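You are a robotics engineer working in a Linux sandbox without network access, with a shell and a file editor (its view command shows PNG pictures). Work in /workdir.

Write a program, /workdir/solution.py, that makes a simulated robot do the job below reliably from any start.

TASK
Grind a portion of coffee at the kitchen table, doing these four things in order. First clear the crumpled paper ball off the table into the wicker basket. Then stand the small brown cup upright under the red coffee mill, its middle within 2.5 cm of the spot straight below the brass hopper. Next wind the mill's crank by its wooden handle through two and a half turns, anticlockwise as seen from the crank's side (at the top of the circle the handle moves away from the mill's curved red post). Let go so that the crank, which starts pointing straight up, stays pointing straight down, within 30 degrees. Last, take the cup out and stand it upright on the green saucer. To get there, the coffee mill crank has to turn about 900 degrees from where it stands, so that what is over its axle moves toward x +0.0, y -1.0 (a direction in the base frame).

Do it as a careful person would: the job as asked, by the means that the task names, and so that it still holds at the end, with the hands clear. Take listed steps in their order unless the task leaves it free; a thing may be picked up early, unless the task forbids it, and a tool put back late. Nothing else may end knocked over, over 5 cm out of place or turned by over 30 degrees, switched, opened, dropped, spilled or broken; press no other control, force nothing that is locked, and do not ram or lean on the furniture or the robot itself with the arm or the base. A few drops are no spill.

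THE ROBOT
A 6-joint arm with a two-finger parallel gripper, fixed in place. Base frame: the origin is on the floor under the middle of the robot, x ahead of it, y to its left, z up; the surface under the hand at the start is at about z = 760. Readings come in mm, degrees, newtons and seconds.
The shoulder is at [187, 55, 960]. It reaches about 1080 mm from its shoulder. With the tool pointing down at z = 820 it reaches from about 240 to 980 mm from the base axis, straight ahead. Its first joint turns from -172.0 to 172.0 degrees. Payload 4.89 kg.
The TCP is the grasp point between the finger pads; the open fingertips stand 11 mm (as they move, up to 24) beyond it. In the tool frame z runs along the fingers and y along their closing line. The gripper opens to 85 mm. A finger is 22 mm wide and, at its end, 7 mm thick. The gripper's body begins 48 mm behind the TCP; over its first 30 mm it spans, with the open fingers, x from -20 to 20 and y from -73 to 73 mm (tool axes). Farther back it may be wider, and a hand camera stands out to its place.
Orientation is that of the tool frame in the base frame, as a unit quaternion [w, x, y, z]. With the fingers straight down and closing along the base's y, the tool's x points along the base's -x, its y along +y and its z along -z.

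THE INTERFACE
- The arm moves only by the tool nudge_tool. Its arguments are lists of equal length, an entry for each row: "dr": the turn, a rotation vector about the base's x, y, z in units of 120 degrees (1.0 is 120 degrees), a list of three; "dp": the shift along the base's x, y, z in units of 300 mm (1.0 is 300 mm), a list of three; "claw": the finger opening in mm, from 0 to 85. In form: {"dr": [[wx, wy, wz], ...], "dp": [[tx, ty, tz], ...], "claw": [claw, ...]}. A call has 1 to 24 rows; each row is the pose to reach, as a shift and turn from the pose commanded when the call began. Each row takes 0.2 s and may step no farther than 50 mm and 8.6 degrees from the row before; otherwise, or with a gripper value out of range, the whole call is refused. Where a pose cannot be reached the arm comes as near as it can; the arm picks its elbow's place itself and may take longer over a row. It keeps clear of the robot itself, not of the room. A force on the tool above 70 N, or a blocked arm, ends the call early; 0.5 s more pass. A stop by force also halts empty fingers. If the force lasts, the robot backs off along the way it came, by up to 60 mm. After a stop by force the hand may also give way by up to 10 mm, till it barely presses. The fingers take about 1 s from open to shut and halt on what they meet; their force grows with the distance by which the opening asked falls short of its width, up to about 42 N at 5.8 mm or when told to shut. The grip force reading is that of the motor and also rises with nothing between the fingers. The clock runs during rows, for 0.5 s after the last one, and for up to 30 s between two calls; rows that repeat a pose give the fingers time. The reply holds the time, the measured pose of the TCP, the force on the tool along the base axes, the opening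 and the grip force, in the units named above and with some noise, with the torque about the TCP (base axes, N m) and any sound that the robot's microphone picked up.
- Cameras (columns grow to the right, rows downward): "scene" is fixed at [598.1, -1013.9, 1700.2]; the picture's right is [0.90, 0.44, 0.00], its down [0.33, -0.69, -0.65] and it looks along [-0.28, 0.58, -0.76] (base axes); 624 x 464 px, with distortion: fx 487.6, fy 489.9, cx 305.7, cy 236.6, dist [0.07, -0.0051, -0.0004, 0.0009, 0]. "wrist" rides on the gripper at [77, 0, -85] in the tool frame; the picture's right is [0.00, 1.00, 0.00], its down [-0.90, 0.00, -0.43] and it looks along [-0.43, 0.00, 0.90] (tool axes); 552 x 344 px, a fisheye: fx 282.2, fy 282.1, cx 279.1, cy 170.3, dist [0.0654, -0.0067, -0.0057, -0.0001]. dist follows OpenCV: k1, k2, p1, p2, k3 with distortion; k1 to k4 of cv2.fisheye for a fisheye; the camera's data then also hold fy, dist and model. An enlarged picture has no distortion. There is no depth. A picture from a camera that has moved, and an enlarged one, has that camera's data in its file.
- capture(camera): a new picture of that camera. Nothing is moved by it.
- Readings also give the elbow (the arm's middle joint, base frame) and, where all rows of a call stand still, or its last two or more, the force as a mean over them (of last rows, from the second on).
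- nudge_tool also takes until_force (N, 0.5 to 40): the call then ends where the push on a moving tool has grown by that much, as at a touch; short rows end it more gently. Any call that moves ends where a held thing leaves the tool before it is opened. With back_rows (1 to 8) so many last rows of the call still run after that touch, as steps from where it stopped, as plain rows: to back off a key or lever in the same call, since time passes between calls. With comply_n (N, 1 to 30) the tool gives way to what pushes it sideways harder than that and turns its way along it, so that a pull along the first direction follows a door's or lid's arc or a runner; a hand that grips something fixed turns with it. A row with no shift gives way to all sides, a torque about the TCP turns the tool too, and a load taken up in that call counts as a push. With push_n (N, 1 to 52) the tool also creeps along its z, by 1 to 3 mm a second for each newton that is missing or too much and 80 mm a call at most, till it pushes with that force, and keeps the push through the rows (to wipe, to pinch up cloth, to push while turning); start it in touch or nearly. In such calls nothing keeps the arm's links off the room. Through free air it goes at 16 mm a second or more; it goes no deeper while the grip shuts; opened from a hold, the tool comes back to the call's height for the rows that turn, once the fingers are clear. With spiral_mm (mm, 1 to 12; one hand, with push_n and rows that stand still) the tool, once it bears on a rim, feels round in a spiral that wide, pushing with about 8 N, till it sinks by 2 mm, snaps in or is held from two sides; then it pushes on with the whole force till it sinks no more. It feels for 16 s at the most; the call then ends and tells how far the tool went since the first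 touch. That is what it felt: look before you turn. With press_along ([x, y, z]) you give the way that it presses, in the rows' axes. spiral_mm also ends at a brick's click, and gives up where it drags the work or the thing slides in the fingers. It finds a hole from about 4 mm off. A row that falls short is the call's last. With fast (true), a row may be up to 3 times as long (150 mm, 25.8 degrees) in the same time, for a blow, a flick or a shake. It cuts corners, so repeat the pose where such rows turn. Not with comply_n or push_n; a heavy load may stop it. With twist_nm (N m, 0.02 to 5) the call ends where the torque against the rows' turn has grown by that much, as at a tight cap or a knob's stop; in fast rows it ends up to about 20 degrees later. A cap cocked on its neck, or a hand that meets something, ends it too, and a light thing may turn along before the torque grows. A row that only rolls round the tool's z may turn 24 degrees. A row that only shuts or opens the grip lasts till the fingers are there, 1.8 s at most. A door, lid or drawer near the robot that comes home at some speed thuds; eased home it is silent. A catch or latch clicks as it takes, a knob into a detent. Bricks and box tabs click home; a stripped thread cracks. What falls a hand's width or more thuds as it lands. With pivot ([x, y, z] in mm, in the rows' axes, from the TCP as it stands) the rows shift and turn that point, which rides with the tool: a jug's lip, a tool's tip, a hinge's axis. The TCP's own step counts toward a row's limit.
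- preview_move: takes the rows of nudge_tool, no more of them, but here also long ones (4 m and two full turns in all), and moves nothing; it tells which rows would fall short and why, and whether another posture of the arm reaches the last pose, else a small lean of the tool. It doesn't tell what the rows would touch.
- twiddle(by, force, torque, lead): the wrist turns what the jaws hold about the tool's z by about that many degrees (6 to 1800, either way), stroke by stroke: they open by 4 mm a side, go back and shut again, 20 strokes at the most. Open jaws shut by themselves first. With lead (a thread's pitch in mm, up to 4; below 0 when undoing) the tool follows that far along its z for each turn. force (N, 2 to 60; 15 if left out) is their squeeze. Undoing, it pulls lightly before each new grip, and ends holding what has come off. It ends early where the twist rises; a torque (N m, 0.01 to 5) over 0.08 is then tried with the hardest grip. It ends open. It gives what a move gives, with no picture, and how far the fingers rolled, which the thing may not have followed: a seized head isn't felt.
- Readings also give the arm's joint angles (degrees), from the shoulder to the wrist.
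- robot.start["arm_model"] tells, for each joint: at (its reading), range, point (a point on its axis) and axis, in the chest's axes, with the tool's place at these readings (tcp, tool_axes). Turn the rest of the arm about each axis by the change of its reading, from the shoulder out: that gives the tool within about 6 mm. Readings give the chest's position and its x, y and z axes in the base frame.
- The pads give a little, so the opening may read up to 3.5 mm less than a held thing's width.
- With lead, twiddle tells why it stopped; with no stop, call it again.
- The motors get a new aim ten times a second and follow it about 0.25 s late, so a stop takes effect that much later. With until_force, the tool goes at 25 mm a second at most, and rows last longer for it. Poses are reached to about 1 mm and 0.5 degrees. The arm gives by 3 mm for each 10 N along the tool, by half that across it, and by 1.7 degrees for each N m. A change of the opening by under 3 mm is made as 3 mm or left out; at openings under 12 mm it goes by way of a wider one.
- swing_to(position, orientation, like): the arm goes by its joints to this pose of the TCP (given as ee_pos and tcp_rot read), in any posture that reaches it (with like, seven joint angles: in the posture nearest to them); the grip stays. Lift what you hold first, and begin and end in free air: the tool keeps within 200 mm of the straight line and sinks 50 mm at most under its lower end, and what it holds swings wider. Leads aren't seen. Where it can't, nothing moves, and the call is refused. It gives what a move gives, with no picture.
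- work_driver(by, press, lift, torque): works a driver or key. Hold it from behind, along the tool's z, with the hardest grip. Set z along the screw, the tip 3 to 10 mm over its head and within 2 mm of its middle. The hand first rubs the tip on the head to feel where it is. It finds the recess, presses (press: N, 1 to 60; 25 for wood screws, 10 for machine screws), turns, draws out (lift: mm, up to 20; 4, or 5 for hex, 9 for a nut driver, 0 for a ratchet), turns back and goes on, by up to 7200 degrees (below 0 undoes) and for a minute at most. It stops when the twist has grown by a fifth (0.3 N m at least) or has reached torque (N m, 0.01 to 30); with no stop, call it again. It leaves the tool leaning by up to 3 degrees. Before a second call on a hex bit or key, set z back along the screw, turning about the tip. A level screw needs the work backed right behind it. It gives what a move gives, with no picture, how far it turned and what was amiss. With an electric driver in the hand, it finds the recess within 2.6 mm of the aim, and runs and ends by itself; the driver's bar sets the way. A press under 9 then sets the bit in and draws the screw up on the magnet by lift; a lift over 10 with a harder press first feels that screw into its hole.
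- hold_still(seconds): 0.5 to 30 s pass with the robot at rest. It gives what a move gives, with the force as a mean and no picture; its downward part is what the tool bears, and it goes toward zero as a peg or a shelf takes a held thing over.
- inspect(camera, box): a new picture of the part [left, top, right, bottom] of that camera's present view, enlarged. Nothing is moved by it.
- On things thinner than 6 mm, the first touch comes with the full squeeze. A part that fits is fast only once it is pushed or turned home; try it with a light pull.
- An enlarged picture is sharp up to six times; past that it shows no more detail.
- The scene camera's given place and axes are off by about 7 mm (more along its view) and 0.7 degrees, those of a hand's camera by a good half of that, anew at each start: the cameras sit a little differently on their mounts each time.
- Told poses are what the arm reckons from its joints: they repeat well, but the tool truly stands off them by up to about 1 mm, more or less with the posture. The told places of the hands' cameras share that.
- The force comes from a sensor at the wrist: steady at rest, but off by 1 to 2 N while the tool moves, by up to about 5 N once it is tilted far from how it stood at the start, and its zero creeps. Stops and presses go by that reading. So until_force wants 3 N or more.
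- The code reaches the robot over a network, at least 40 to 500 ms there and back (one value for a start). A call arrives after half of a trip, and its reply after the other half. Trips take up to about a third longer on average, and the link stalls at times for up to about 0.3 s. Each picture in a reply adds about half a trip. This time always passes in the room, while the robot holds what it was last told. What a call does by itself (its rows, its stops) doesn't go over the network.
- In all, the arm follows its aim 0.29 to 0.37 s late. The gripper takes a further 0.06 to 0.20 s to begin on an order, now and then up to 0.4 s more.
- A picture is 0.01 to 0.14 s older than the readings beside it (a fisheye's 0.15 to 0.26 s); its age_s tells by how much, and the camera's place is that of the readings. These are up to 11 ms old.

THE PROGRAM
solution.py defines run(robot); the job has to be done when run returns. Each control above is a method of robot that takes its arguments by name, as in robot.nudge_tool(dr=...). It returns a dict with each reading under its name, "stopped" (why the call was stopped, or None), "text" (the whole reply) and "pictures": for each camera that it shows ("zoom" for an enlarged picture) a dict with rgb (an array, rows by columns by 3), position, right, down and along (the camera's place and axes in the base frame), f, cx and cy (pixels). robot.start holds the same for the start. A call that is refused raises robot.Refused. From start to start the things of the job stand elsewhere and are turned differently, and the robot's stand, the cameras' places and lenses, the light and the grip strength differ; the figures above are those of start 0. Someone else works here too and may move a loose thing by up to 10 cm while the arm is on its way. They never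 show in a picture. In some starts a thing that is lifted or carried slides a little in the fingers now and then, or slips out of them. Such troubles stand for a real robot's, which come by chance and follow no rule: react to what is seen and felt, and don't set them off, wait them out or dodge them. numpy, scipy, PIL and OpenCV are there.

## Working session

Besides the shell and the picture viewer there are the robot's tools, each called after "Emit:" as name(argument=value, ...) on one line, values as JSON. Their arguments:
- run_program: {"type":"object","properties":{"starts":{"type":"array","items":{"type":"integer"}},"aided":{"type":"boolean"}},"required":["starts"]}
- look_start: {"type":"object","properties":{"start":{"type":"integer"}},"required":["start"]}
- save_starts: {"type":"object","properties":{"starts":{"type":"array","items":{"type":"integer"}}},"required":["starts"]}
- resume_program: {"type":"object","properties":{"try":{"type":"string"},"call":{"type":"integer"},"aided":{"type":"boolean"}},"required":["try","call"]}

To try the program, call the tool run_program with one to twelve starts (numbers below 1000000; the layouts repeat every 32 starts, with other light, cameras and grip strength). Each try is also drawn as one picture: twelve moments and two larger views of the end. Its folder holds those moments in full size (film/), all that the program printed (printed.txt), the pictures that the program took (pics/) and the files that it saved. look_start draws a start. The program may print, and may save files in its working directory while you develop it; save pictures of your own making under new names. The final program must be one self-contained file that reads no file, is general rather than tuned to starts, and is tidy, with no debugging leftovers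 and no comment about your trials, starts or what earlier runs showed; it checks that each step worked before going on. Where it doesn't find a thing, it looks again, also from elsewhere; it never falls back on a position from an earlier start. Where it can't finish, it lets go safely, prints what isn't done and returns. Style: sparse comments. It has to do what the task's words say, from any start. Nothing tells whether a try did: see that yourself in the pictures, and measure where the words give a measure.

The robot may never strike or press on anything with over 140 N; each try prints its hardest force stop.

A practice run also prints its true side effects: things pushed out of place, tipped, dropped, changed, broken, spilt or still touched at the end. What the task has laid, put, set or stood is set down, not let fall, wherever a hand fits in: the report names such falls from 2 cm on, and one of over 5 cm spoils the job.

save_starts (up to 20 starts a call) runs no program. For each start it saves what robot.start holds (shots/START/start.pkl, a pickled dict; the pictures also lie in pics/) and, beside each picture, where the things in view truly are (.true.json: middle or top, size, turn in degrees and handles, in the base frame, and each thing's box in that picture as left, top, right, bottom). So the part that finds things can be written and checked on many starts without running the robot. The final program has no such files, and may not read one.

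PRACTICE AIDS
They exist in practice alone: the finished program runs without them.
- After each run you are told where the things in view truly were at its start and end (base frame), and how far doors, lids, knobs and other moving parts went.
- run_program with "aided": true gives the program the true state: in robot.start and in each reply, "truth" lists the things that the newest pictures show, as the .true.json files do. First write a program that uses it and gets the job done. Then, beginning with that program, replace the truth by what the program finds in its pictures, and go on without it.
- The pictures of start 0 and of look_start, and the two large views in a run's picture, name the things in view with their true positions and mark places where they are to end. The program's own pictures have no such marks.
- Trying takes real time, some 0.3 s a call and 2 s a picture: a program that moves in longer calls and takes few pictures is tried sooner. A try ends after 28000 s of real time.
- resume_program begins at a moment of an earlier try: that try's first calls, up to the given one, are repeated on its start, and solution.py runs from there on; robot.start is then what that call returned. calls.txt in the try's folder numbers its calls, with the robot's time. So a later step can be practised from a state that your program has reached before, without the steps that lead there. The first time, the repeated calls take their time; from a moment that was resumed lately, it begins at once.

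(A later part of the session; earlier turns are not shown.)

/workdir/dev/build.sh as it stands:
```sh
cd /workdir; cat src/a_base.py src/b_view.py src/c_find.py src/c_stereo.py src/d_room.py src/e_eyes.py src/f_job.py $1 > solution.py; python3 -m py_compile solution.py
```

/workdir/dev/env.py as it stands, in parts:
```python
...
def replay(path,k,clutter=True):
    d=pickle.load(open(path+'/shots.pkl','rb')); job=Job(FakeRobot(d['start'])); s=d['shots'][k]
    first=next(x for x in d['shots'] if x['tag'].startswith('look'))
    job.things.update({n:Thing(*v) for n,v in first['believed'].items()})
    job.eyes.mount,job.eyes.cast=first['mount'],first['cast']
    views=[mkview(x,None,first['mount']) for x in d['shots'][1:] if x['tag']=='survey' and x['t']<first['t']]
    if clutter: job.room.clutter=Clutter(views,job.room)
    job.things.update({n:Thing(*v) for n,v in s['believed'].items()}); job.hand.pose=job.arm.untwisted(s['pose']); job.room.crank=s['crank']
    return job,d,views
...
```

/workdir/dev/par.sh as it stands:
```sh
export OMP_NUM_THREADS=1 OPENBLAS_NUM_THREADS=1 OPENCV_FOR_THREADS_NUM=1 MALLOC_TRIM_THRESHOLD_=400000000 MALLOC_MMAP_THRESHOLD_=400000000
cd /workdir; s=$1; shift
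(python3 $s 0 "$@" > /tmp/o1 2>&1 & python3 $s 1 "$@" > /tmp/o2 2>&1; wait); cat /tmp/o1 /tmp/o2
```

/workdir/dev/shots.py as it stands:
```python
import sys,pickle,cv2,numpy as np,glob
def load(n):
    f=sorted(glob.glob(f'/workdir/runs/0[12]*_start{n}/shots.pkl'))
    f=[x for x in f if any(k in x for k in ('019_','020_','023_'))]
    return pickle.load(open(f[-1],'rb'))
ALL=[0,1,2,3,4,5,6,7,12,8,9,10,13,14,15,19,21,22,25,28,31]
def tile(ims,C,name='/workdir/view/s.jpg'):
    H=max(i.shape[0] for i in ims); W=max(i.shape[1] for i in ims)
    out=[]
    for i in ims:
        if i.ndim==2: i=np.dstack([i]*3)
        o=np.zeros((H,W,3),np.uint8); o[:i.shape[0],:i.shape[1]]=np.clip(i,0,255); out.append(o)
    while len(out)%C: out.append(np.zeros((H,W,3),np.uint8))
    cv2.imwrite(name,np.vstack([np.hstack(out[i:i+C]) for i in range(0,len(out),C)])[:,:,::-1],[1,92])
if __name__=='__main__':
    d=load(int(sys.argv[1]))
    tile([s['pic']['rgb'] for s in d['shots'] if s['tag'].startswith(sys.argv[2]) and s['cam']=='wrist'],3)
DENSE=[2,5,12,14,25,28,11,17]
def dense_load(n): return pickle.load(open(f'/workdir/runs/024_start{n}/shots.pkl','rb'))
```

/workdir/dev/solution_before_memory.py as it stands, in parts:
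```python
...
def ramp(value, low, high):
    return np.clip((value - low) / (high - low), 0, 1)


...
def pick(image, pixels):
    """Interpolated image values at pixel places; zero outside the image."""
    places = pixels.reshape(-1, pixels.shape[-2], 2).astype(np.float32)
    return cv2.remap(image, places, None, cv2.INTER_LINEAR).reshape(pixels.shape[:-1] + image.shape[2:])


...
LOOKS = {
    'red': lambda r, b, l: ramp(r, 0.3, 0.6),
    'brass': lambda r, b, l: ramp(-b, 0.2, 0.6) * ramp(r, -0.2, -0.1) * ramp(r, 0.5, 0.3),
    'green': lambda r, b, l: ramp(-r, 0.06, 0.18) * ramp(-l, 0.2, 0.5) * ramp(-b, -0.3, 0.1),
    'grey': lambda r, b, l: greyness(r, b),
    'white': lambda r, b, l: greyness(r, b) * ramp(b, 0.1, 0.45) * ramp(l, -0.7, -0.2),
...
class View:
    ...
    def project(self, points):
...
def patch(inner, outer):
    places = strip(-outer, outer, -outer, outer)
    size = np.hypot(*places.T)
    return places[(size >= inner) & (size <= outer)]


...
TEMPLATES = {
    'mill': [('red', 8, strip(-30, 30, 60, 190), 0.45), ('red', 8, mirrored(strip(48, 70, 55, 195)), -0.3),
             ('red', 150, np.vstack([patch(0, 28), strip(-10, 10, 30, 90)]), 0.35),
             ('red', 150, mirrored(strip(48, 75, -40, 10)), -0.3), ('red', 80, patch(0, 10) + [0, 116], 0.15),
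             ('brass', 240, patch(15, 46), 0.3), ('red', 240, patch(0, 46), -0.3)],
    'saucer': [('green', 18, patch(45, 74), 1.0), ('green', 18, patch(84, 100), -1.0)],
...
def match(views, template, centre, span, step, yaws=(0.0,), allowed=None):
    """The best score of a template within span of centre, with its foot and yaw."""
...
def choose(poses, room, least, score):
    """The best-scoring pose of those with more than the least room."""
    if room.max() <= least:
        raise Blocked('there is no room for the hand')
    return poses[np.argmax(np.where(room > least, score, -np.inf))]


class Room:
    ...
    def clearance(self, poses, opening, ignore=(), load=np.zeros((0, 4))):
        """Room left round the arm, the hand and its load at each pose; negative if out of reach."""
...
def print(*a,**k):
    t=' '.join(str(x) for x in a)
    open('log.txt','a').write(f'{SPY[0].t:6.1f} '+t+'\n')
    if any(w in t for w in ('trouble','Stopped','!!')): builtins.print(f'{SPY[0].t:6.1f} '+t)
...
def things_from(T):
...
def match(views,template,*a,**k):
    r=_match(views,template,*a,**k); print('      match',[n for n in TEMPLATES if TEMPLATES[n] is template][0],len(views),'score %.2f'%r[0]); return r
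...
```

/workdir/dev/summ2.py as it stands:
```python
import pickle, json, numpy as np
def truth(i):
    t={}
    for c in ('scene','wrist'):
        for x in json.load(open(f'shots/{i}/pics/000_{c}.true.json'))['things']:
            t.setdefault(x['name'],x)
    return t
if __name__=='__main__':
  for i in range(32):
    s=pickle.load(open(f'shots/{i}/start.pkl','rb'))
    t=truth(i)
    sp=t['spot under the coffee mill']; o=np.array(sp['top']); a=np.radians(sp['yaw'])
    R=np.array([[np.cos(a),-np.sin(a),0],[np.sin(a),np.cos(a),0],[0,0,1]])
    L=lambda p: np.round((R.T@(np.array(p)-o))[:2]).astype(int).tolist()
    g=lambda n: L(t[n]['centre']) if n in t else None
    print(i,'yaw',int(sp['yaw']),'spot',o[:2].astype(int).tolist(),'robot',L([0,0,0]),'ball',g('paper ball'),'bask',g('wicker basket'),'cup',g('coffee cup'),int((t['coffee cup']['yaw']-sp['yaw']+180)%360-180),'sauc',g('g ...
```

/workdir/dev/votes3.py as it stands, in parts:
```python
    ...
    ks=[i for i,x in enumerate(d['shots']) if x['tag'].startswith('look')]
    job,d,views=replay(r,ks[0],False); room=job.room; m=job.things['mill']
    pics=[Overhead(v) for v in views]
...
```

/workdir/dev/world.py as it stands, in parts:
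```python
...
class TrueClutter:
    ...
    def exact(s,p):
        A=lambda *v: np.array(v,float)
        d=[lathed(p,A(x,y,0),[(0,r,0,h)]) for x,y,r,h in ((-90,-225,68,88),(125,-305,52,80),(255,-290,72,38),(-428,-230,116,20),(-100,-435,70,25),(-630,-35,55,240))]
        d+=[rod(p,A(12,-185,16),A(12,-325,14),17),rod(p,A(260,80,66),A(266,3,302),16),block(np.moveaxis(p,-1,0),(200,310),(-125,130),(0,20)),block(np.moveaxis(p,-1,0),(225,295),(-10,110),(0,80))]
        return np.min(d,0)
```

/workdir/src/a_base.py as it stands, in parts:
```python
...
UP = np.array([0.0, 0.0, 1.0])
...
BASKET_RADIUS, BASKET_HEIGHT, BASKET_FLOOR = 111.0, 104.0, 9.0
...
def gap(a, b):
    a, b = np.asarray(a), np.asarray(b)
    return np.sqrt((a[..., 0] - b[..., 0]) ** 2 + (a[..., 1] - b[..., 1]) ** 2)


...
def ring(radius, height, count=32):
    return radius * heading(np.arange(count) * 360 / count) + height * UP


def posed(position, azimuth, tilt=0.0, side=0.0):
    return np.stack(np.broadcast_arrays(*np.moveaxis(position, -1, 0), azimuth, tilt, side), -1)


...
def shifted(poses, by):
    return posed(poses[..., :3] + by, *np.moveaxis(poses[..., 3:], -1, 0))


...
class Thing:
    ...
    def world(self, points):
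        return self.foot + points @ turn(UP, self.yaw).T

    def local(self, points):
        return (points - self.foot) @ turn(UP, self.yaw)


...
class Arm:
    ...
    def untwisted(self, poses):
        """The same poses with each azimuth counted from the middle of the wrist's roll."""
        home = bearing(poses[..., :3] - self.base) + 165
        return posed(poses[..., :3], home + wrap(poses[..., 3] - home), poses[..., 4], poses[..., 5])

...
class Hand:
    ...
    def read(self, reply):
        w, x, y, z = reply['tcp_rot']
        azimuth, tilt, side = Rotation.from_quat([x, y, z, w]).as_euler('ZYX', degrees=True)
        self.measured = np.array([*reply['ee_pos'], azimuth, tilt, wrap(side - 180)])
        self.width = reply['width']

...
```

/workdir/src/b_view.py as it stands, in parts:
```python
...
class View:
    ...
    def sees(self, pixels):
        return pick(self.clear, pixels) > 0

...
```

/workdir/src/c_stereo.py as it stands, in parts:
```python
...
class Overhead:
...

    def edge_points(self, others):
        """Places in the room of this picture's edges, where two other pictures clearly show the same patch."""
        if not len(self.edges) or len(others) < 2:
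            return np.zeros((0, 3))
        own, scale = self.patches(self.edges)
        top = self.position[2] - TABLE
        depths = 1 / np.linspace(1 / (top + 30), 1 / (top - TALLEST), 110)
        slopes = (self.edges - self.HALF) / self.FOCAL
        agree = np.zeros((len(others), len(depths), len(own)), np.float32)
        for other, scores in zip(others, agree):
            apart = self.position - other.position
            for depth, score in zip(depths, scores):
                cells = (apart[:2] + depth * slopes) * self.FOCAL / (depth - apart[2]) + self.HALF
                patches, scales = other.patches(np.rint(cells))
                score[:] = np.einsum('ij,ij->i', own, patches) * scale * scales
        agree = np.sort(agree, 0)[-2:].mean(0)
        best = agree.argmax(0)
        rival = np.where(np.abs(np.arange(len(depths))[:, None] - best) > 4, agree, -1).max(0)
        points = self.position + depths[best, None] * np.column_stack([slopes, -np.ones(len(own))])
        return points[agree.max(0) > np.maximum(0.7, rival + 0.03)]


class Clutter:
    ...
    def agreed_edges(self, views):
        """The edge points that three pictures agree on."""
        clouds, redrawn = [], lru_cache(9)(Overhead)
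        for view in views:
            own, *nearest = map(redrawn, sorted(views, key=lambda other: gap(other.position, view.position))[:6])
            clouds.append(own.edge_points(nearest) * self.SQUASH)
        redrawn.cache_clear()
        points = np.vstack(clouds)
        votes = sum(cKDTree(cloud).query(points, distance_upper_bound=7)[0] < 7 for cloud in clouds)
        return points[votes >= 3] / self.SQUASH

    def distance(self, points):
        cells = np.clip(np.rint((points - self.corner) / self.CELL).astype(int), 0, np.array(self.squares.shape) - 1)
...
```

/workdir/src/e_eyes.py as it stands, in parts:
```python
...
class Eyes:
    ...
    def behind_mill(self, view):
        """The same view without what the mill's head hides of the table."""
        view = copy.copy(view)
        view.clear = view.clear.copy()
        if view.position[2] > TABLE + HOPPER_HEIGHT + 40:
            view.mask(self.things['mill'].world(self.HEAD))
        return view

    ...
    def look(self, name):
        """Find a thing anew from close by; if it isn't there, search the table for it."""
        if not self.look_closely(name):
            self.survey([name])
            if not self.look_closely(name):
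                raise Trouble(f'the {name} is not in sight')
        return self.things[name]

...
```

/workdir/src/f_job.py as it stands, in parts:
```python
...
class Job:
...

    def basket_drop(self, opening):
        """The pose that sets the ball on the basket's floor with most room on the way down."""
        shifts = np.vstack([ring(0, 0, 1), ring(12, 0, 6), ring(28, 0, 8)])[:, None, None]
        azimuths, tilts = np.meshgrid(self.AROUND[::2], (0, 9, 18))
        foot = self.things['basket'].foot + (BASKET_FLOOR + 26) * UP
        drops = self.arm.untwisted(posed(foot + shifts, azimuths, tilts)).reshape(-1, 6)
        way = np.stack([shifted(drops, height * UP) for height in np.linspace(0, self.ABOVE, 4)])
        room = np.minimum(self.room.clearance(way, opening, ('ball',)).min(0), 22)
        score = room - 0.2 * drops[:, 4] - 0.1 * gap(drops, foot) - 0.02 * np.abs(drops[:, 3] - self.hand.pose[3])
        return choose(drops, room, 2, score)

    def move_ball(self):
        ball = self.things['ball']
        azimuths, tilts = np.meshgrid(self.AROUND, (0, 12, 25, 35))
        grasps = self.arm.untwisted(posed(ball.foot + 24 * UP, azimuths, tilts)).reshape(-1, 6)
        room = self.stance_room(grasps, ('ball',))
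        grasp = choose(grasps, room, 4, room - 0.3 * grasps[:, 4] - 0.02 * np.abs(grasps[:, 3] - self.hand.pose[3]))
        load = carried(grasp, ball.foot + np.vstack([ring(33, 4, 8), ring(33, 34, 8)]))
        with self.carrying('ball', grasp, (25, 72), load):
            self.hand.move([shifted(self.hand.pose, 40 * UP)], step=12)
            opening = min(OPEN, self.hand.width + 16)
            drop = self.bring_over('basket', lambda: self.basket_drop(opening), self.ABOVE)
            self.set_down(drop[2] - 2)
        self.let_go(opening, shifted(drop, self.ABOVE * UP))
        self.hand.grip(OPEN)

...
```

```bash
cd /workdir && sed -i "s/^    job,d,views=replay(r,ks\[0\],False); room/    if not ks or os.path.exists('\/tmp\/cl\/v_'+r[5:]+'.pk'): continue\n    job,d,views=replay(r,ks[0],False); room/" dev/votes3.py && sh dev/par.sh dev/votes3.py '026*' '030*' '031*'; cat > dev/votes4.py <<'EOF'
exec(open('/workdir/dev/env.py').read())
from scipy.cluster.hierarchy import fclusterdata
import warnings; warnings.simplefilter('ignore')
for f in sorted(glob.glob('/tmp/cl/v_*.pk')):
    d=pickle.load(open(f,'rb')); P,votes,norm=d['P'],d['votes'],d['norm']
    n=np.isfinite(norm).sum(0); q=np.nanpercentile(norm,25,axis=0); bare=(norm<25).sum(0)
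    ex=TrueClutter.exact(None,P*[1,1,0]+[0,0,10])
    lever=(np.abs(P[:,0]-260)<30)&(np.abs(P[:,1])<40)&(P[:,2]>220)
    s=(ex>22)&(P[:,0]>-560)&(P[:,0]<200)&(P[:,1]>-400)&(P[:,2]>35)&(P[:,1]<260)
    S=P[s]; out=''
    if len(S)>1:
        c=fclusterdata(S,15,'distance')
        out=' '.join(f'{np.round(S[c==k].mean(0)).astype(int)}x{(c==k).sum()} q{np.median(q[s][c==k]):.0f} bare{np.median(bare[s][c==k]):.0f}/{np.median(n[s][c==k]):.0f} v{votes[s][c==k].max()}' for k in np.unique(c) if (c==k).sum()>=3)
    roll=(gap(P,[-630,-35])<70)&(P[:,2]>200); mortar=gap(P,[-90,-225])<75
    g=lambda sel:f'{(bare[sel]<2).sum()}/{sel.sum()}'
    print(f[10:-3],'lever',g(lever),'roll',g(roll),'mortar',g(mortar),'all',g(ex<10),out)
EOF
python3 dev/votes4.py
```

```text
025_start0 lever 63/63 roll 302/302 mortar 1302/1394 all 8278/8700 [-104  191  249]x6 q8 bare3/9 v3
026_start0 lever 62/62 roll 286/286 mortar 1330/1409 all 8457/8883 
026_start16 lever 64/64 roll 329/329 mortar 1158/1253 all 6991/7452 [ 98 -75  99]x3 q47 bare2/14 v3
030_start18 lever 37/37 roll 298/298 mortar 1358/1418 all 7826/8133 
030_start20 lever 53/53 roll 121/125 mortar 1860/2028 all 9571/10312 
030_start23 lever 50/50 roll 333/333 mortar 1244/1334 all 7794/8225 
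030_start24 lever 59/65 roll 566/566 mortar 2184/2384 all 10843/12245 
030_start26 lever 60/60 roll 169/169 mortar 1835/2008 all 9762/10449 
030_start27 lever 48/48 roll 198/198 mortar 1342/1418 all 7998/8304 
031_start135 lever 65/65 roll 248/248 mortar 1148/1173 all 7027/7361 
032_start140 lever 15/15 roll 133/139 mortar 1377/1435 all 7936/8428 
032_start141 lever 47/47 roll 102/102 mortar 1820/1953 all 9038/10069 
032_start142 lever 35/35 roll 304/304 mortar 1338/1417 all 8320/8786 
032_start143 lever 38/38 roll 196/196 mortar 1237/1345 all 6995/7461 [-85  52 286]x8 q37 bare2/10 v3
032_start144 lever 49/49 roll 305/305 mortar 1049/1149 all 5989/6652 
032_start145 lever 36/36 roll 198/198 mortar 1103/1176 all 6764/7269 [-174  142  312]x4 q14 bare3/6 v3
032_start146 lever 0/0 roll 179/183 mortar 1275/1359 all 5945/6449 [-280  215  103]x3 q7 bare6/10 v3 [-143   59  245]x10 q21 bare3/10 v3
032_start147 lever 20/20 roll 130/130 mortar 1238/1317 all 6803/7173 
032_start148 lever 38/38 roll 32/32 mortar 1780/1938 all 10164/10778 
032_start149 lever 58/58 roll 159/159 mortar 1274/1349 all 7421/7760 
032_start150 lever 82/82 roll 96/96 mortar 1244/1338 all 7058/7541 
032_start151 lever 26/26 roll 311/311 mortar 1231/1325 all 7061/7590 
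```

```bash
cd /workdir && python3 - <<'EOF'
def sub(f,a,b):
    s=open(f).read(); assert s.count(a)==1,(f,a,s.count(a)); open(f,'w').write(s.replace(a,b))
sub('src/c_stereo.py','''    def edge_points(self, others):''','''    def blank_at(self, points):
        """Whether the picture shows only an even surface where the points would be."""
        cells = (points - self.position)[:, :2] * self.FOCAL / (self.position[2] - points[:, 2:]) + self.HALF
        return ndimage.map_coordinates(self.scale, cells.T[::-1], order=0) > 1 / 30

    def edge_points(self, others):''')
sub('src/c_stereo.py','''        """The edge points that three pictures agree on."""''','''        """The edge points that three pictures agree on and no two gainsay."""''')
sub('src/c_stereo.py','''        redrawn.cache_clear()
        points = np.vstack(clouds)
        votes = sum(cKDTree(cloud).query(points, distance_upper_bound=7)[0] < 7 for cloud in clouds)
        return points[votes >= 3] / self.SQUASH
''','''        points = np.vstack(clouds)
        votes = sum(cKDTree(cloud).query(points, distance_upper_bound=7)[0] < 7 for cloud in clouds)
        points = points[votes >= 3] / self.SQUASH
        return points[sum(redrawn(view).blank_at(points) for view in views[::-1]) < 2]
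''')
EOF
ls runs/032_start145; cat dev/sim.py; cat dev/world.py | head -60
```

```text
calls.txt
film
film.png
log.txt
pics
printed.txt
shots.pkl
solution.py
# kinematic dry run of the planner on true layouts
exec(open('/workdir/dev/env.py').read())
from summ2 import truth
_Eyes,_Hand,_Job=Eyes,Hand,Job
OUT=[];W={};J=[]
class Hand(_Hand):
    def follow(s,stops,step=35.,swing=8.,**o):
        j=J[0]; path=dense([s.pose,*stops],8,4)
        if 'until_force' in o and j.holding: path=path[path[:,2]>=path[-1,2]+6-1e-6]; path=np.vstack([path,path[-1]])
        ok=j.arm.spheres(path[:,:3],tool_axes(path))[2]
        if not ok[ok.argmax():].all() or not ok.any(): OUT.append('UNREACH')
        s.pose=path[-1]; s.measured=s.pose.copy()
    def grip(s,o):
        s.claw=o; s.width={12:21.,17:35.,28:35.,42:60. if J[0].want=='cup' else 42.,53:60.}.get(round(o),o); return s.width
class Eyes(_Eyes):
    def picture(s,load=None): return None
    def survey(s):
        s.things['mill']=m=W['mill']; s.hand.move([shifted(s.hand.pose, max(0, TABLE + s.HEIGHT - s.hand.pose[2]) * UP)])
        places=list(m.world(s.AREAS)); o=[]
        for place in places[::-1] if gap(places[0], s.hand.pose) > gap(places[-1], s.hand.pose) else places:
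            n=len(s.circle(place)); o.append(f'{n}:{gap(s.hand.pose,place):.0f}')
        OUT.append(' '.join(o)); s.things.update(W); s.room.clutter=TrueClutter(m)
    def look(s,name):
        h,d,_,_=s.SIGHTS[name]; s.go_to_see(s.things[name].foot+h*UP,d,name,[]); return s.things[name]
    def confirm(s,name): return np.zeros(3)
    def still_there(s,name,load): return True
    def read_crank(s):
        t=[]
        for _ in range(2): s.go_to_see(s.things['mill'].world(np.array([110, 0, AXLE_HEIGHT])), 200, 'crank', t)
class Job(_Job):
    want=None
    def __init__(s,r): J[:]=[s]; super().__init__(r)
    def take(s,name,g,w):
        s.want=name; super().take(name,g,w); s.want=None; m=s.things['mill']
        OUT.append(f'[{name[0]} t{g[4]:.0f} az{(g[3]-m.yaw)%360:.0f} r{s.stance_room(g,(name,)):.0f}')
    def set_down(s,rest):
        super().set_down(rest); p=s.hand.pose; m=s.things['mill']
        at=m.local(p[:3]-cup_grasp(np.zeros(3),p[3],p[4])[:3]) if s.holding=='cup' else p[:3]-s.things['basket'].foot
        OUT.append(f'{at[0]:.0f},{at[1]:.0f} t{p[4]:.0f} r{s.room.clearance(p,62 if s.holding=="cup" else 51,(s.holding,)):.0f}]')
    def travel(s,goal):
        low=s.holding=='cup'
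        stops, room = s.room.low_route(s.hand.pose, goal, s.hand.width, (s.holding,), s.load) if s.holding else s.room.route(s.hand.pose, goal, s.hand.claw)
        if room<8: OUT.append(f'way{room:.0f}')
        if low: 
            top=max(x[2] for x in stops)-TABLE-41
            if top>45: OUT.append(f'high{top:.0f}')
        if room < 2: raise Trouble('no free way')
        s.hand.move(stops)
def print(*a): OUT.append(' '.join(map(str,a)).replace('All four steps are done.','ok'))
import builtins
half=int(sys.argv[1]); ns=[int(x) for x in sys.argv[2:]] or range(32)
for n in list(ns)[half::2]:
    OUT.clear(); W.clear(); W.update(things_from(truth(n))); t=time.time()
    run(FakeRobot(pickle.load(open(f'/workdir/shots/{n}/start.pkl','rb'))))
    builtins.print(n,' '.join(OUT),f'{time.time()-t:.0f}s',flush=True)
# dev: truth -> things, and hand-measured clutter
def things_from(truth):
    T={t['name']:t for t in truth} if isinstance(truth,list) else truth
    out={}
    if 'spot under the coffee mill' in T:
        s=T['spot under the coffee mill']; out['mill']=Thing(s['top'],s['yaw'])
    for n,k in (('paper ball','ball'),('wicker basket','basket'),('coffee cup','cup'),('glass saucer','saucer')):
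        if n in T:
            t=T[n]; f=np.array([*t['centre'][:2],t['foot_top_z'][0]])
            if k=='cup': f=f-11*heading(t['yaw'])
            out[k]=Thing(f,t['yaw']); out[k].tilt=t.get('tilt',0)
    return out
class TrueClutter:
    def __init__(s,mill):
        s.mill=mill; s.lo=np.array([-750,-600,0.]); p=np.moveaxis(np.mgrid[-750:450:6.,-600:300:6.,0:420:6.],0,-1).astype(np.float32)
        import os
        if os.path.exists('/workdir/dev/clutter.npy'): s.F=np.load('/workdir/dev/clutter.npy')
        else: s.F=s.exact(p).astype(np.float32); np.save('/workdir/dev/clutter.npy',s.F)
    def distance(s,points):
        i=np.clip(np.rint((s.mill.local(points)-s.lo)/6).astype(int),0,np.array(s.F.shape)-1)
        return s.F[i[...,0],i[...,1],i[...,2]].astype(float)
    def exact(s,p):
        A=lambda *v: np.array(v,float)
        d=[lathed(p,A(x,y,0),[(0,r,0,h)]) for x,y,r,h in ((-90,-225,68,88),(125,-305,52,80),(255,-290,72,38),(-428,-230,116,20),(-100,-435,70,25),(-630,-35,55,240))]
        d+=[rod(p,A(12,-185,16),A(12,-325,14),17),rod(p,A(260,80,66),A(266,3,302),16),block(np.moveaxis(p,-1,0),(200,310),(-125,130),(0,20)),block(np.moveaxis(p,-1,0),(225,295),(-10,110),(0,80))]
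        return np.min(d,0)
```

```bash
cd /workdir && python3 - <<'EOF'
s=open('src/f_job.py').read()
a=s.index('    def basket_drop(self, opening):'); b=s.index('    def move_ball(self):')
s=s[:a]+'''    def basket_drop(self, opening):
        """The pose that sets the ball on the basket's floor or, if the hand doesn't fit, as near to it as it does."""
        floor = self.things['basket'].foot + (BASKET_FLOOR + 26) * UP
        shifts = np.vstack([ring(0, 0, 1), ring(12, 0, 6), ring(28, 0, 8)])[:, None, None, None]
        leans = np.meshgrid(self.AROUND[::2], (0, 9, 18), (0, -12, 12))
        lowest = self.arm.untwisted(posed(floor + shifts, *leans)).reshape(-1, 6)
        way = np.stack([shifted(lowest, height * UP) for height in (self.ABOVE, 80, 32, 14, 0)])
        rooms = np.minimum.accumulate(self.room.clearance(way, opening, ('ball',)))
        for drops, room in zip(way[:1:-1], rooms[:1:-1]):
            if room.max() > 2:
                break
        liking = np.abs(drops[:, 3:] - [self.hand.pose[3], 0, 0]) @ [0.02, 0.2, 0.3] + 0.1 * gap(drops, floor)
        return choose(drops, room, 2, np.minimum(room, 22) - liking)

'''+s[b:]
s=s.replace("liking = np.abs(drops[:, 3:] - [self.hand.pose[3], 0, 0])","effort = np.abs(drops[:, 3:] - [self.hand.pose[3], 0, 0])").replace("np.minimum(room, 22) - liking)","np.minimum(room, 22) - effort)")
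open('src/f_job.py','w').write(s)
EOF
cat > /tmp/r146.py <<'EOF'
exec(open('/workdir/dev/env.py').read())
job,d,views=replay('runs/032_start146',21,False); job.room.clutter,=pickle.load(open('/tmp/c146.pkl','rb'))
f0=job.things['basket'].foot.copy()
for dx,dy in ((0,0),(4,0),(-10,0),(-25,0),(-50,0),(0,30),(0,60)):
    job.things['basket'].foot=f0+[dx,dy,0]; t=time.time()
    try:
        p=job.basket_drop(52.8); print(dx,dy,p-np.append(job.things['basket'].foot,[0,0,0]),job.room.clearance(p,52.8,('ball',)),time.time()-t)
    except Trouble as e: print(dx,dy,e)
EOF
python3 /tmp/r146.py
```

```text
0 0 [ -0. -28.  35. -48.   9. -12.] 4.239216702659107 0.3381645679473877
4 0 [28.  0. 35.  0.  9.  0.] 5.070735419192083 0.34915900230407715
-10 0 [12.  0. 49.  0. 18.  0.] 8.035779438039299 0.335796594619751
-25 0 [ 6.   10.39 49.   12.   18.   12.  ] 3.727093456912357 0.3331465721130371
-50 0 there is no room for the hand
0 30 [12.  0. 49.  0. 18.  0.] 8.035779438039299 0.3367760181427002
0 60 [12.  0. 49.  0. 18.  0.] 8.035779438039299 0.3332078456878662
```

```bash
cd /workdir && python3 - <<'EOF'
def sub(f,a,b):
    s=open(f).read(); assert s.count(a)==1,(f,a,s.count(a)); open(f,'w').write(s.replace(a,b))
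f='src/f_job.py'
sub(f,"ring(12, 0, 6), ring(28, 0, 8)])[:, None, None, None]","ring(12, 0, 6), ring(28, 0, 8), ring(42, 0, 10)])[:, None, None, None]")
sub(f,"(0, 9, 18), (0, -12, 12))","(0, 9, 18, 28), (0, -12, 12))")
sub(f,"(self.ABOVE, 80, 32, 14, 0)","(self.ABOVE, 95, 60, 32, 14, 0)")
sub(f,"zip(way[:1:-1], rooms[:1:-1])","zip(way[:0:-1], rooms[:0:-1])")
sub(f,"+ 0.1 * gap(drops, floor)","+ gap(drops, floor) ** 2 / 200")
EOF
sed -i 's/((0,0),(4,0),(-10,0),(-25,0),(-50,0),(0,30),(0,60))/((0,0),(4,0),(-10,0),(-25,0),(-50,0),(-80,0),(0,60),(100,0))/' /tmp/r146.py; python3 /tmp/r146.py
```

```text
0 0 [ -0. -28.  35. -48.   9. -12.] 4.239216702659107 0.9885528087615967
4 0 [28.  0. 35.  0.  9.  0.] 5.070735419192083 0.9424693584442139
-10 0 [12.  0. 49.  0. 18.  0.] 8.035779438039299 0.9843568801879883
-25 0 [ 6.   10.39 49.   12.   18.   12.  ] 3.727093456912357 0.9132497310638428
-50 0 [12.  0. 67.  0. 28.  0.] 8.933795167177653 0.8522636890411377
-80 0 [ 19.8 -19.8  95.  -36.   28.  -12. ] 11.331437708123342 0.8591809272766113
0 60 [12.  0. 49.  0. 18.  0.] 8.035779438039299 0.9177498817443848
100 0 [-12.   0.  35.   0.   0.   0.] 13.840419588754159 1.120396614074707
```

```bash
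cd /workdir && cat > dev/check.py <<'EOF'
# unaided runs: compare what the program saw with the layout's true start, and list events
exec(open('/workdir/dev/env.py').read())
from summ2 import truth
import re
for r in [r for pat in sys.argv[1:] for r in sorted(glob.glob(f'runs/{pat}'))]:
    if not os.path.exists(r+'/log.txt'): continue
    n=int(r.split('start')[1]); W=things_from(truth(n%32)); m=W['mill']; L=open(r+'/log.txt').read().split('\n'); out=[]
    vec=lambda l: np.array(re.search(r'at \[(.*?)\]',l).group(1).split(),float)
    for name,keys in (('ball',('survey ball','confirm ball')),('cup',('survey cup','confirm cup')),('basket',('still basket',)),('saucer',('still saucer',))):
        for key in keys:
            l=next((l for l in L if key in l),None)
            if l and name in W:
                e=gap(vec(l),m.local(W[name].foot))
                if e>8: out.append(f'{key} off {e:.0f}')
    takes=[(re.search(r'take (\w+)',l).group(1)[0]+re.search(r'tilt (\d+)',l).group(1),float(l.split()[-1])) for l in L if ' take ' in l]
    downs=[(float(re.search(r'dz (\S+)',l).group(1)),float(l.split()[-1])) for l in L if 'set down' in l]
    under=next((vec(a) for a,b in zip([l for l in L if 'look cup' in l or ' crank ' in l],[l for l in L if 'look cup' in l or ' crank ' in l][1:]) if ' crank ' in b and 'look cup' in a),None)
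    sc={}
    for l in L:
        k=re.search(r'match (\w+) (\d+) score (\S+)',l)
        if k and int(k.group(2))>10: sc[k.group(1)[:2]+k.group(1)[-1]]=k.group(3)[1:]
    print(r[5:],' '.join(f'{a}:{w:.0f}' for a,w in takes),'|',' '.join(f'{dz:+.0f}:{w:.0f}' for dz,w in downs),'| under',None if under is None else round(float(np.hypot(*under[:2]))),' '.join(sc.values()),*out,*[l.split('trouble:')[1] for l in L if 'trouble' in l])
EOF
python3 dev/check.py '031*' '032*'
```

```text
031_start135 b0:38 c53:59 c53:58 c12:65 | -0:38 +0:59 +1:58 -1:65 | under 2 .83 .86 .63 .04 .88
032_start140 b0:43 c25:62 c53:59 c53:59 c12:65 | +1:43 +0:62 +0:59 +7:60 -1:65 | under 1 .88 .84 .59 .99 .81
032_start141 b0:34 c53:59 c53:59 c12:64 | -1:34 -1:57 +0:58 +1:64 | under 1 .92 .86 .59 .00 .86
032_start142 b12:41 c0:64 c53:58 c53:59 c12:64 | -2:41 +1:64 -0:58 -1:58 -0:64 | under 2 .79 .89 .60 .09 .94
032_start143 b0:43 c53:59 c53:59 c25:64 | +1:43 +0:59 +0:59 -1:63 | under 1 .86 .86 .61 .98 .79
032_start144 b12:34 c53:59 c53:58 c12:65 | +3:34 +1:59 +0:58 -0:65 | under 1 .84 .78 .60 .84 .59
032_start145 b12:41 c25:64 c53:59 c53:60 c12:65 | +5:38 +0:64 +1:59 -2:57 -0:65 | under 2 .84 .80 .55 .76 .68  no way to carry the cup
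032_start146 b0:37 b0:41 c53:59 c53:59 c12:64 | +1:41 +0:59 +0:59 -1:64 | under 2 .84 .81 .64 .91 .71  there is no room for the hand
032_start147 b0:42 c0:64 c53:59 c53:59 c12:65 | +1:42 -0:64 +0:59 +0:59 -1:65 | under 1 .90 .82 .61 .02 .83
032_start148 b0:39 c53:59 c53:58 c12:65 | +1:40 +0:59 -0:58 +1:65 | under 2 .88 .87 .57 .07 .85
032_start149 b0:40 c0:64 c53:59 c53:59 c12:65 | +0:38 +0:64 +0:59 -0:59 -0:65 | under 1 .83 .88 .60 .01 .83
032_start150 b0:43 c53:59 c53:59 c12:65 | -0:43 +1:59 +0:58 -0:65 | under 1 .89 .85 .62 .08 .86
032_start151 b12:38 c53:60 c53:60 c12:65 | +2:38 +1:60 +0:60 -1:65 | under 2 .81 .83 .64 .02 .72
```

```bash
cd /workdir && cat > dev/margins.py <<'EOF'
exec(open('/workdir/dev/env.py').read())
half=int(sys.argv[1]); runs=[r for pat in sys.argv[2:] for r in sorted(glob.glob(f'runs/{pat}')) if os.path.exists(r+'/shots.pkl')]
for r in runs[half::2]:
    d=pickle.load(open(r+'/shots.pkl','rb'))
    ks=[i for i,x in enumerate(d['shots']) if x['tag'].startswith('look')]
    if not ks: continue
    job,d,views=replay(r,ks[0],False); m=job.things['mill']; e=job.eyes; views=[e.behind_mill(v) for v in views]; out=[]
    for name,(_,_,step,least) in e.SIGHTS.items():
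        c=m.world(e.AREAS[1]); t=job.things[name]
        s1,_=match(views,TEMPLATES[name],c,650,2*step)
        s2,o=match(views,TEMPLATES[name],c,650,2*step,allowed=lambda f:gap(f,t.foot)>(60 if name in('cup','ball') else 130))
        out.append(f'{name} {s1:.2f}/{s2:.2f}@{np.round(m.local(o.foot)[:2]/10).astype(int)}')
    print(r[5:],*out,flush=True)
EOF
sh dev/par.sh dev/margins.py '032*' '030*' '031*'
```

```text
032_start140 saucer 0.84/0.00@[ 53 -34] basket 0.59/0.21@[ -14 -102] cup 0.99/0.61@[ 19 -46] ball 0.81/0.52@[ 79 -15]
032_start142 saucer 0.89/0.01@[ 53 -34] basket 0.60/0.25@[-34  54] cup 1.09/0.57@[ 19 -45] ball 0.94/0.55@[ 48 -21]
032_start144 saucer 0.78/0.00@[-38  39] basket 0.60/0.19@[-50  33] cup 0.84/0.57@[ 19 -46] ball 0.59/0.52@[ 48 -21]
032_start146 saucer 0.82/0.00@[ 53 -34] basket 0.64/0.19@[-47  51] cup 0.91/0.62@[ 20 -46] ball 0.70/0.61@[ 49 -20]
032_start148 saucer 0.87/0.01@[ 54 -34] basket 0.57/0.21@[-30  56] cup 1.07/0.57@[ 19 -46] ball 0.85/0.55@[ 48 -20]
032_start150 saucer 0.85/0.01@[ 54 -34] basket 0.62/0.16@[ 15 -33] cup 1.08/0.53@[ 19 -45] ball 0.86/0.51@[ 49 -20]
030_start18 saucer 0.88/0.01@[ 52 -35] basket 0.62/0.17@[-70  35] cup 1.05/0.59@[ 19 -45] ball 0.75/0.60@[ 48 -21]
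030_start23 saucer 0.87/0.01@[ 54 -34] basket 0.63/0.16@[ 12 -16] cup 1.06/0.60@[ 19 -45] ball 0.75/0.59@[ 48 -20]
030_start26 saucer 0.89/0.01@[ 53 -34] basket 0.57/0.18@[ 15 -32] cup 0.96/0.49@[ 19 -45] ball 0.90/0.52@[ 48 -21]
031_start135 saucer 0.86/0.01@[-18  53] basket 0.63/0.16@[ 13 -16] cup 1.04/0.57@[ 19 -45] ball 0.88/0.59@[ 48 -20]
032_start141 saucer 0.86/0.01@[ 54 -35] basket 0.59/0.18@[ 12 -16] cup 1.00/0.57@[ 20 -45] ball 0.86/0.58@[ 49 -20]
032_start143 saucer 0.86/0.01@[ 52 -34] basket 0.61/0.21@[-31  58] cup 0.98/0.58@[ 19 -45] ball 0.79/0.58@[ 48 -20]
032_start145 saucer 0.80/0.00@[ 52 -34] basket 0.57/0.18@[ 12 -16] cup 0.89/0.58@[ 19 -46] ball 0.58/0.52@[ 48 -21]
032_start147 saucer 0.82/0.02@[-39  35] basket 0.61/0.17@[ 17 -32] cup 1.02/0.56@[ 19 -45] ball 0.83/0.53@[ 49 -20]
032_start149 saucer 0.88/0.01@[ 54 -34] basket 0.60/0.25@[-34  54] cup 1.01/0.60@[ 19 -45] ball 0.83/0.57@[ 49 -21]
032_start151 saucer 0.83/0.01@[-17  41] basket 0.64/0.21@[ -11 -106] cup 1.02/0.60@[ 19 -45] ball 0.72/0.59@[ 49 -20]
030_start20 saucer 0.86/0.01@[ 54 -34] basket 0.59/0.22@[  -9 -104] cup 1.05/0.57@[ 19 -46] ball 0.86/0.58@[ 48 -20]
030_start24 saucer 0.86/0.01@[ 53 -34] basket 0.62/0.16@[ 15 -33] cup 1.05/0.58@[ 19 -46] ball 0.83/0.59@[ 48 -21]
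030_start27 saucer 0.88/0.01@[ 53 -34] basket 0.53/0.17@[-38  51] cup 1.06/0.55@[ 19 -46] ball 0.74/0.53@[ 41 -79]
```

```bash
cd /workdir && cat > /tmp/v.py <<'EOF'
exec(open('/workdir/dev/env.py').read())
rows=[]
for r,where in (('runs/032_start145','ball'),('runs/032_start144','ball'),('runs/032_start146',(488,-203)),('runs/032_start146',(192,-455))):
    d=pickle.load(open(r+'/shots.pkl','rb')); k=next(i for i,x in enumerate(d['shots']) if x['tag'].startswith('look'))
    job,d,views=replay(r,k,False); m=job.things['mill']
    f=job.things['ball'].foot if where=='ball' else m.world(np.array([*where,0.]))
    g=f+np.dstack([*np.meshgrid(np.arange(-70,70.),np.arange(70,-70.,-1)),np.full((140,140),22.)])
    vs=[v for v in views if v.sees(v.project(g)).mean()>0.7]; print(len(vs))
    vs=vs[::max(1,len(vs)//4)][:4]; vs+=[vs[-1]]*(4-len(vs))
    for v in vs:
        px=v.project(g); rows+= [pick(v.rgb,px), np.dstack([255*pick(v.look('white'),px),255*pick(v.look('white'),px),255*pick(v.look('dark'),px)]).astype(np.uint8)]
tile(rows,8)
EOF
python3 /tmp/v.py
```

```text
15
10
7
8
```

View /workdir/view/s.jpg

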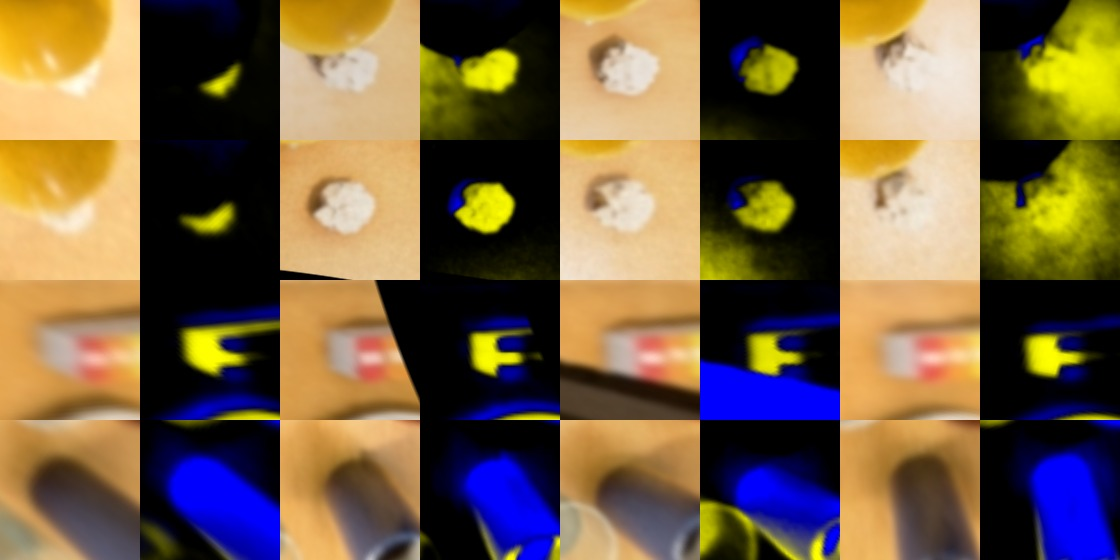

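```bash
cd /workdir && cat > dev/margins2.py <<'EOF'
exec(open('/workdir/dev/env.py').read())
half=int(sys.argv[1]); runs=[r for pat in sys.argv[2:] for r in sorted(glob.glob(f'runs/{pat}')) if os.path.exists(r+'/shots.pkl')]
for r in runs[half::2]:
    d=pickle.load(open(r+'/shots.pkl','rb'))
    ks=[i for i,x in enumerate(d['shots']) if x['tag'].startswith('look')]
    if not ks: continue
    job,d,views=replay(r,ks[0],False); m=job.things['mill']; e=job.eyes; views=[e.behind_mill(v) for v in views]; out=[]
    for name in ('ball','cup'):
        step=2.5; c=m.world(e.AREAS[1]); riv=[]; out.append('| '+name)
        for _ in range(3):
            s,o=match(views,TEMPLATES[name],c,650,2*step,allowed=lambda f:np.all([gap(f,x.foot)>60 for x in riv]+[f[...,2]>0],0)); riv.append(o)
            per=np.sort([match([v],TEMPLATES[name],o.foot,5,step)[0] for v in views])
            out.append(f'{s:.2f}>{per[-3:].mean():.2f}'+(f'@{np.round(m.local(o.foot)[:2]/10).astype(int)}' if _ and name=='ball' else ''))
    L=open(r+'/log.txt').read().split('\n')
    print(r[9:],*out,'close',*[l.split()[-1] for l in L if 'match ball 1 ' in l],flush=True)
EOF
sh dev/par.sh dev/margins2.py '032*' '030*' '031*'
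```

```text
start140 | ball 0.81>0.95 0.52>0.15@[ 79 -15] 0.50>0.53@[ 61 -33] | cup 0.99>1.14 0.61>0.82 0.48>0.59 close 0.68 0.72 0.65 0.82
start142 | ball 0.94>1.00 0.55>0.68@[ 48 -21] 0.48>0.61@[ 50 -29] | cup 1.09>1.15 0.57>0.85 0.53>0.62 close 1.00 0.80 0.97
start144 | ball 0.59>0.80 0.52>0.71@[ 48 -21] 0.46>0.50@[ 51 -29] | cup 0.84>0.93 0.57>0.79 0.44>0.57 close 0.88 0.85 0.50
start146 | ball 0.70>0.92 0.61>0.76@[ 49 -20] 0.48>0.53@[ -6 -43] | cup 0.91>1.02 0.62>0.78 0.50>0.52 close 0.76 0.81 0.68 0.64 0.81
start148 | ball 0.85>0.99 0.55>0.72@[ 48 -20] 0.50>0.53@[ 61 -33] | cup 1.07>1.19 0.57>0.76 0.51>0.56 close 1.00 1.00 1.00
start150 | ball 0.86>1.00 0.51>0.78@[ 49 -20] 0.47>0.72@[  7 -45] | cup 1.08>1.21 0.53>0.83 0.47>0.57 close 1.00 1.00 0.99 1.00
start18 | ball 0.75>0.97 0.60>0.81@[ 48 -21] 0.49>0.81@[  7 -45] | cup 1.05>1.17 0.59>0.84 0.53>0.58 close 0.71 0.97 0.67 0.63
start23 | ball 0.75>0.97 0.59>0.82@[ 48 -20] 0.48>0.66@[ 50 -29] | cup 1.06>1.21 0.60>0.81 0.59>0.24 close 0.99 0.97 0.98
start26 | ball 0.90>1.00 0.52>0.72@[ 48 -21] 0.46>0.78@[  7 -45] | cup 0.96>1.12 0.49>0.80 0.46>0.52 close 0.77 0.77 0.65 0.87
start135 | ball 0.88>0.99 0.59>0.76@[ 48 -20] 0.50>0.54@[ 62 -33] | cup 1.04>1.16 0.57>0.78 0.47>0.24 close 0.99 0.98 0.95
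start141 | ball 0.86>1.00 0.58>0.74@[ 49 -20] 0.48>0.56@[ 51 -29] | cup 1.00>1.14 0.57>0.80 0.48>0.60 close 0.92 0.83 0.94
start143 | ball 0.79>0.99 0.58>0.75@[ 48 -20] 0.48>0.54@[ 50 -29] | cup 0.98>1.09 0.58>0.83 0.51>0.55 close 0.73 0.98 1.00
start145 | ball 0.58>0.84 0.52>0.65@[ 48 -21] 0.47>0.61@[ -6 -43] | cup 0.89>1.06 0.58>0.78 0.42>0.23 close 0.89 0.78 0.85
start147 | ball 0.83>1.00 0.53>0.75@[ 49 -20] 0.46>0.63@[  7 -45] | cup 1.02>1.20 0.56>0.78 0.48>0.52 close 1.00 1.00 0.97 0.93
start149 | ball 0.83>0.99 0.57>0.74@[ 49 -21] 0.45>0.61@[ 52 -29] | cup 1.01>1.16 0.60>0.84 0.51>0.61 close 1.00 0.99 1.00
start151 | ball 0.72>0.93 0.59>0.76@[ 49 -20] 0.51>0.55@[ 61 -33] | cup 1.02>1.18 0.60>0.78 0.52>0.18 close 0.99 0.99 0.98
start20 | ball 0.86>0.99 0.58>0.76@[ 48 -20] 0.52>0.52@[ 61 -33] | cup 1.05>1.19 0.57>0.78 0.51>0.57 close 1.00 1.00 1.00
start24 | ball 0.83>0.99 0.59>0.73@[ 48 -21] 0.47>0.59@[ 50 -29] | cup 1.05>1.20 0.58>0.82 0.47>0.71 close 1.00 0.99 0.90 0.89
start27 | ball 0.74>0.97 0.53>0.57@[ 41 -79] 0.48>0.02@[-70 -79] | cup 1.06>1.15 0.55>0.80 0.51>0.70 close 1.00 0.99 0.95
```

```bash
cd /workdir && cat > dev/margins3.py <<'EOF'
exec(open('/workdir/dev/env.py').read())
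half=int(sys.argv[1]); runs=[r for pat in sys.argv[2:] for r in sorted(glob.glob(f'runs/{pat}')) if os.path.exists(r+'/shots.pkl')]
LOOKS['plain']=lambda r,b,l: ramp(np.abs(r+0.4*np.maximum(b,0)),0.25,0.1)*ramp(-b,0.45,0.2)*ramp(b,0.45,0.2)
B=TEMPLATES['ball']
V={'red':B+[('red',22,patch(0,42),-2.0)],
   'sect':[B[0],B[2],('red',22,patch(0,42),-2.0),('white',22,patch(35,46),-0.6),('dark',22,patch(35,46),-0.5)]}
for r in runs[half::2]:
    d=pickle.load(open(r+'/shots.pkl','rb'))
    ks=[i for i,x in enumerate(d['shots']) if x['tag'].startswith('look')]
    if not ks: continue
    job,d,views=replay(r,ks[0],False); m=job.things['mill']; e=job.eyes; views=[e.behind_mill(v) for v in views]; out=[]
    for key,T in V.items():
        step=2.5; c=m.world(e.AREAS[1]); riv=[]; out.append('| '+key)
        for _ in range(2):
            s,o=match(views,T,c,650,2*step,allowed=lambda f:np.all([gap(f,x.foot)>60 for x in riv]+[f[...,2]>0],0)); riv.append(o)
            per=np.sort([match([v],T,o.foot,5,step)[0] for v in views])
            out.append(f'{s:.2f}>{per[-3:].mean():.2f}'+(f'@{np.round(m.local(o.foot)[:2]/10).astype(int)}' if _ else '' if gap(o.foot,job.things['ball'].foot)<20 else 'WRONG'))
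    print(r[9:],*out,flush=True)
EOF
sh dev/par.sh dev/margins3.py '032*' '030*' '031*'
```

```text
start140 | red 0.81>0.95 0.52>-0.04@[ 79 -15] | sect 0.81>0.94 0.66>0.70@[ 61 -33]
start142 | red 0.94>1.00 0.48>0.61@[ 50 -29] | sect 0.87>0.95 0.66>0.68@[ 61 -33]
start144 | red 0.59>0.80 0.46>0.50@[ 51 -29] | sect 0.60>0.78 0.60>0.70@[ -7 -44]
start146 | red 0.70>0.92 0.51>0.71@[ 49 -20] | sect 0.72>0.91 0.64>0.70@[ -6 -43]
start148 | red 0.85>0.99 0.50>0.53@[ 61 -33] | sect 0.88>0.98 0.69>0.71@[ 61 -33]
start150 | red 0.86>1.00 0.47>0.72@[  7 -45] | sect 0.88>0.99 0.64>0.69@[ -6 -44]
start18 | red 0.75>0.97 0.49>0.81@[  7 -45] | sect 0.80>0.93 0.64>0.70@[ -7 -45]
start23 | red 0.75>0.97 0.48>0.66@[ 50 -29] | sect 0.77>0.93 0.67>0.69@[ 61 -33]
start26 | red 0.90>1.00 0.46>0.78@[  7 -45] | sect 0.92>0.99 0.65>0.73@[ 48 -46]
start135 | red 0.88>0.99 0.50>0.54@[ 62 -33] | sect 0.89>0.99 0.69>0.71@[ 62 -33]
start141 | red 0.86>1.00 0.48>0.56@[ 51 -29] | sect 0.88>0.99 0.66>0.71@[ 49 -46]
start143 | red 0.79>0.99 0.48>0.54@[ 50 -29] | sect 0.85>0.98 0.67>0.69@[ 61 -33]
start145 | red 0.58>0.84 0.47>0.61@[ -6 -43] | sect 0.60>0.82 0.60>0.74@[ -7 -43]
start147 | red 0.83>1.00 0.46>0.63@[  7 -45] | sect 0.87>0.98 0.65>0.71@[ -6 -43]
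start149 | red 0.83>0.99 0.45>0.61@[ 52 -29] | sect 0.87>0.97 0.65>0.68@[ 62 -33]
start151 | red 0.72>0.93 0.51>0.55@[ 61 -33] | sect 0.73>0.91 0.68>0.71@[ 61 -33]
start20 | red 0.86>0.99 0.52>0.52@[ 61 -33] | sect 0.88>0.98 0.70>0.70@[ 61 -33]
start24 | red 0.83>0.99 0.47>0.59@[ 50 -29] | sect 0.87>0.98 0.65>0.72@[ 48 -46]
start27 | red 0.74>0.97 0.53>0.57@[ 41 -79] | sect 0.80>0.96 0.65>0.68@[ -6 -44]
```

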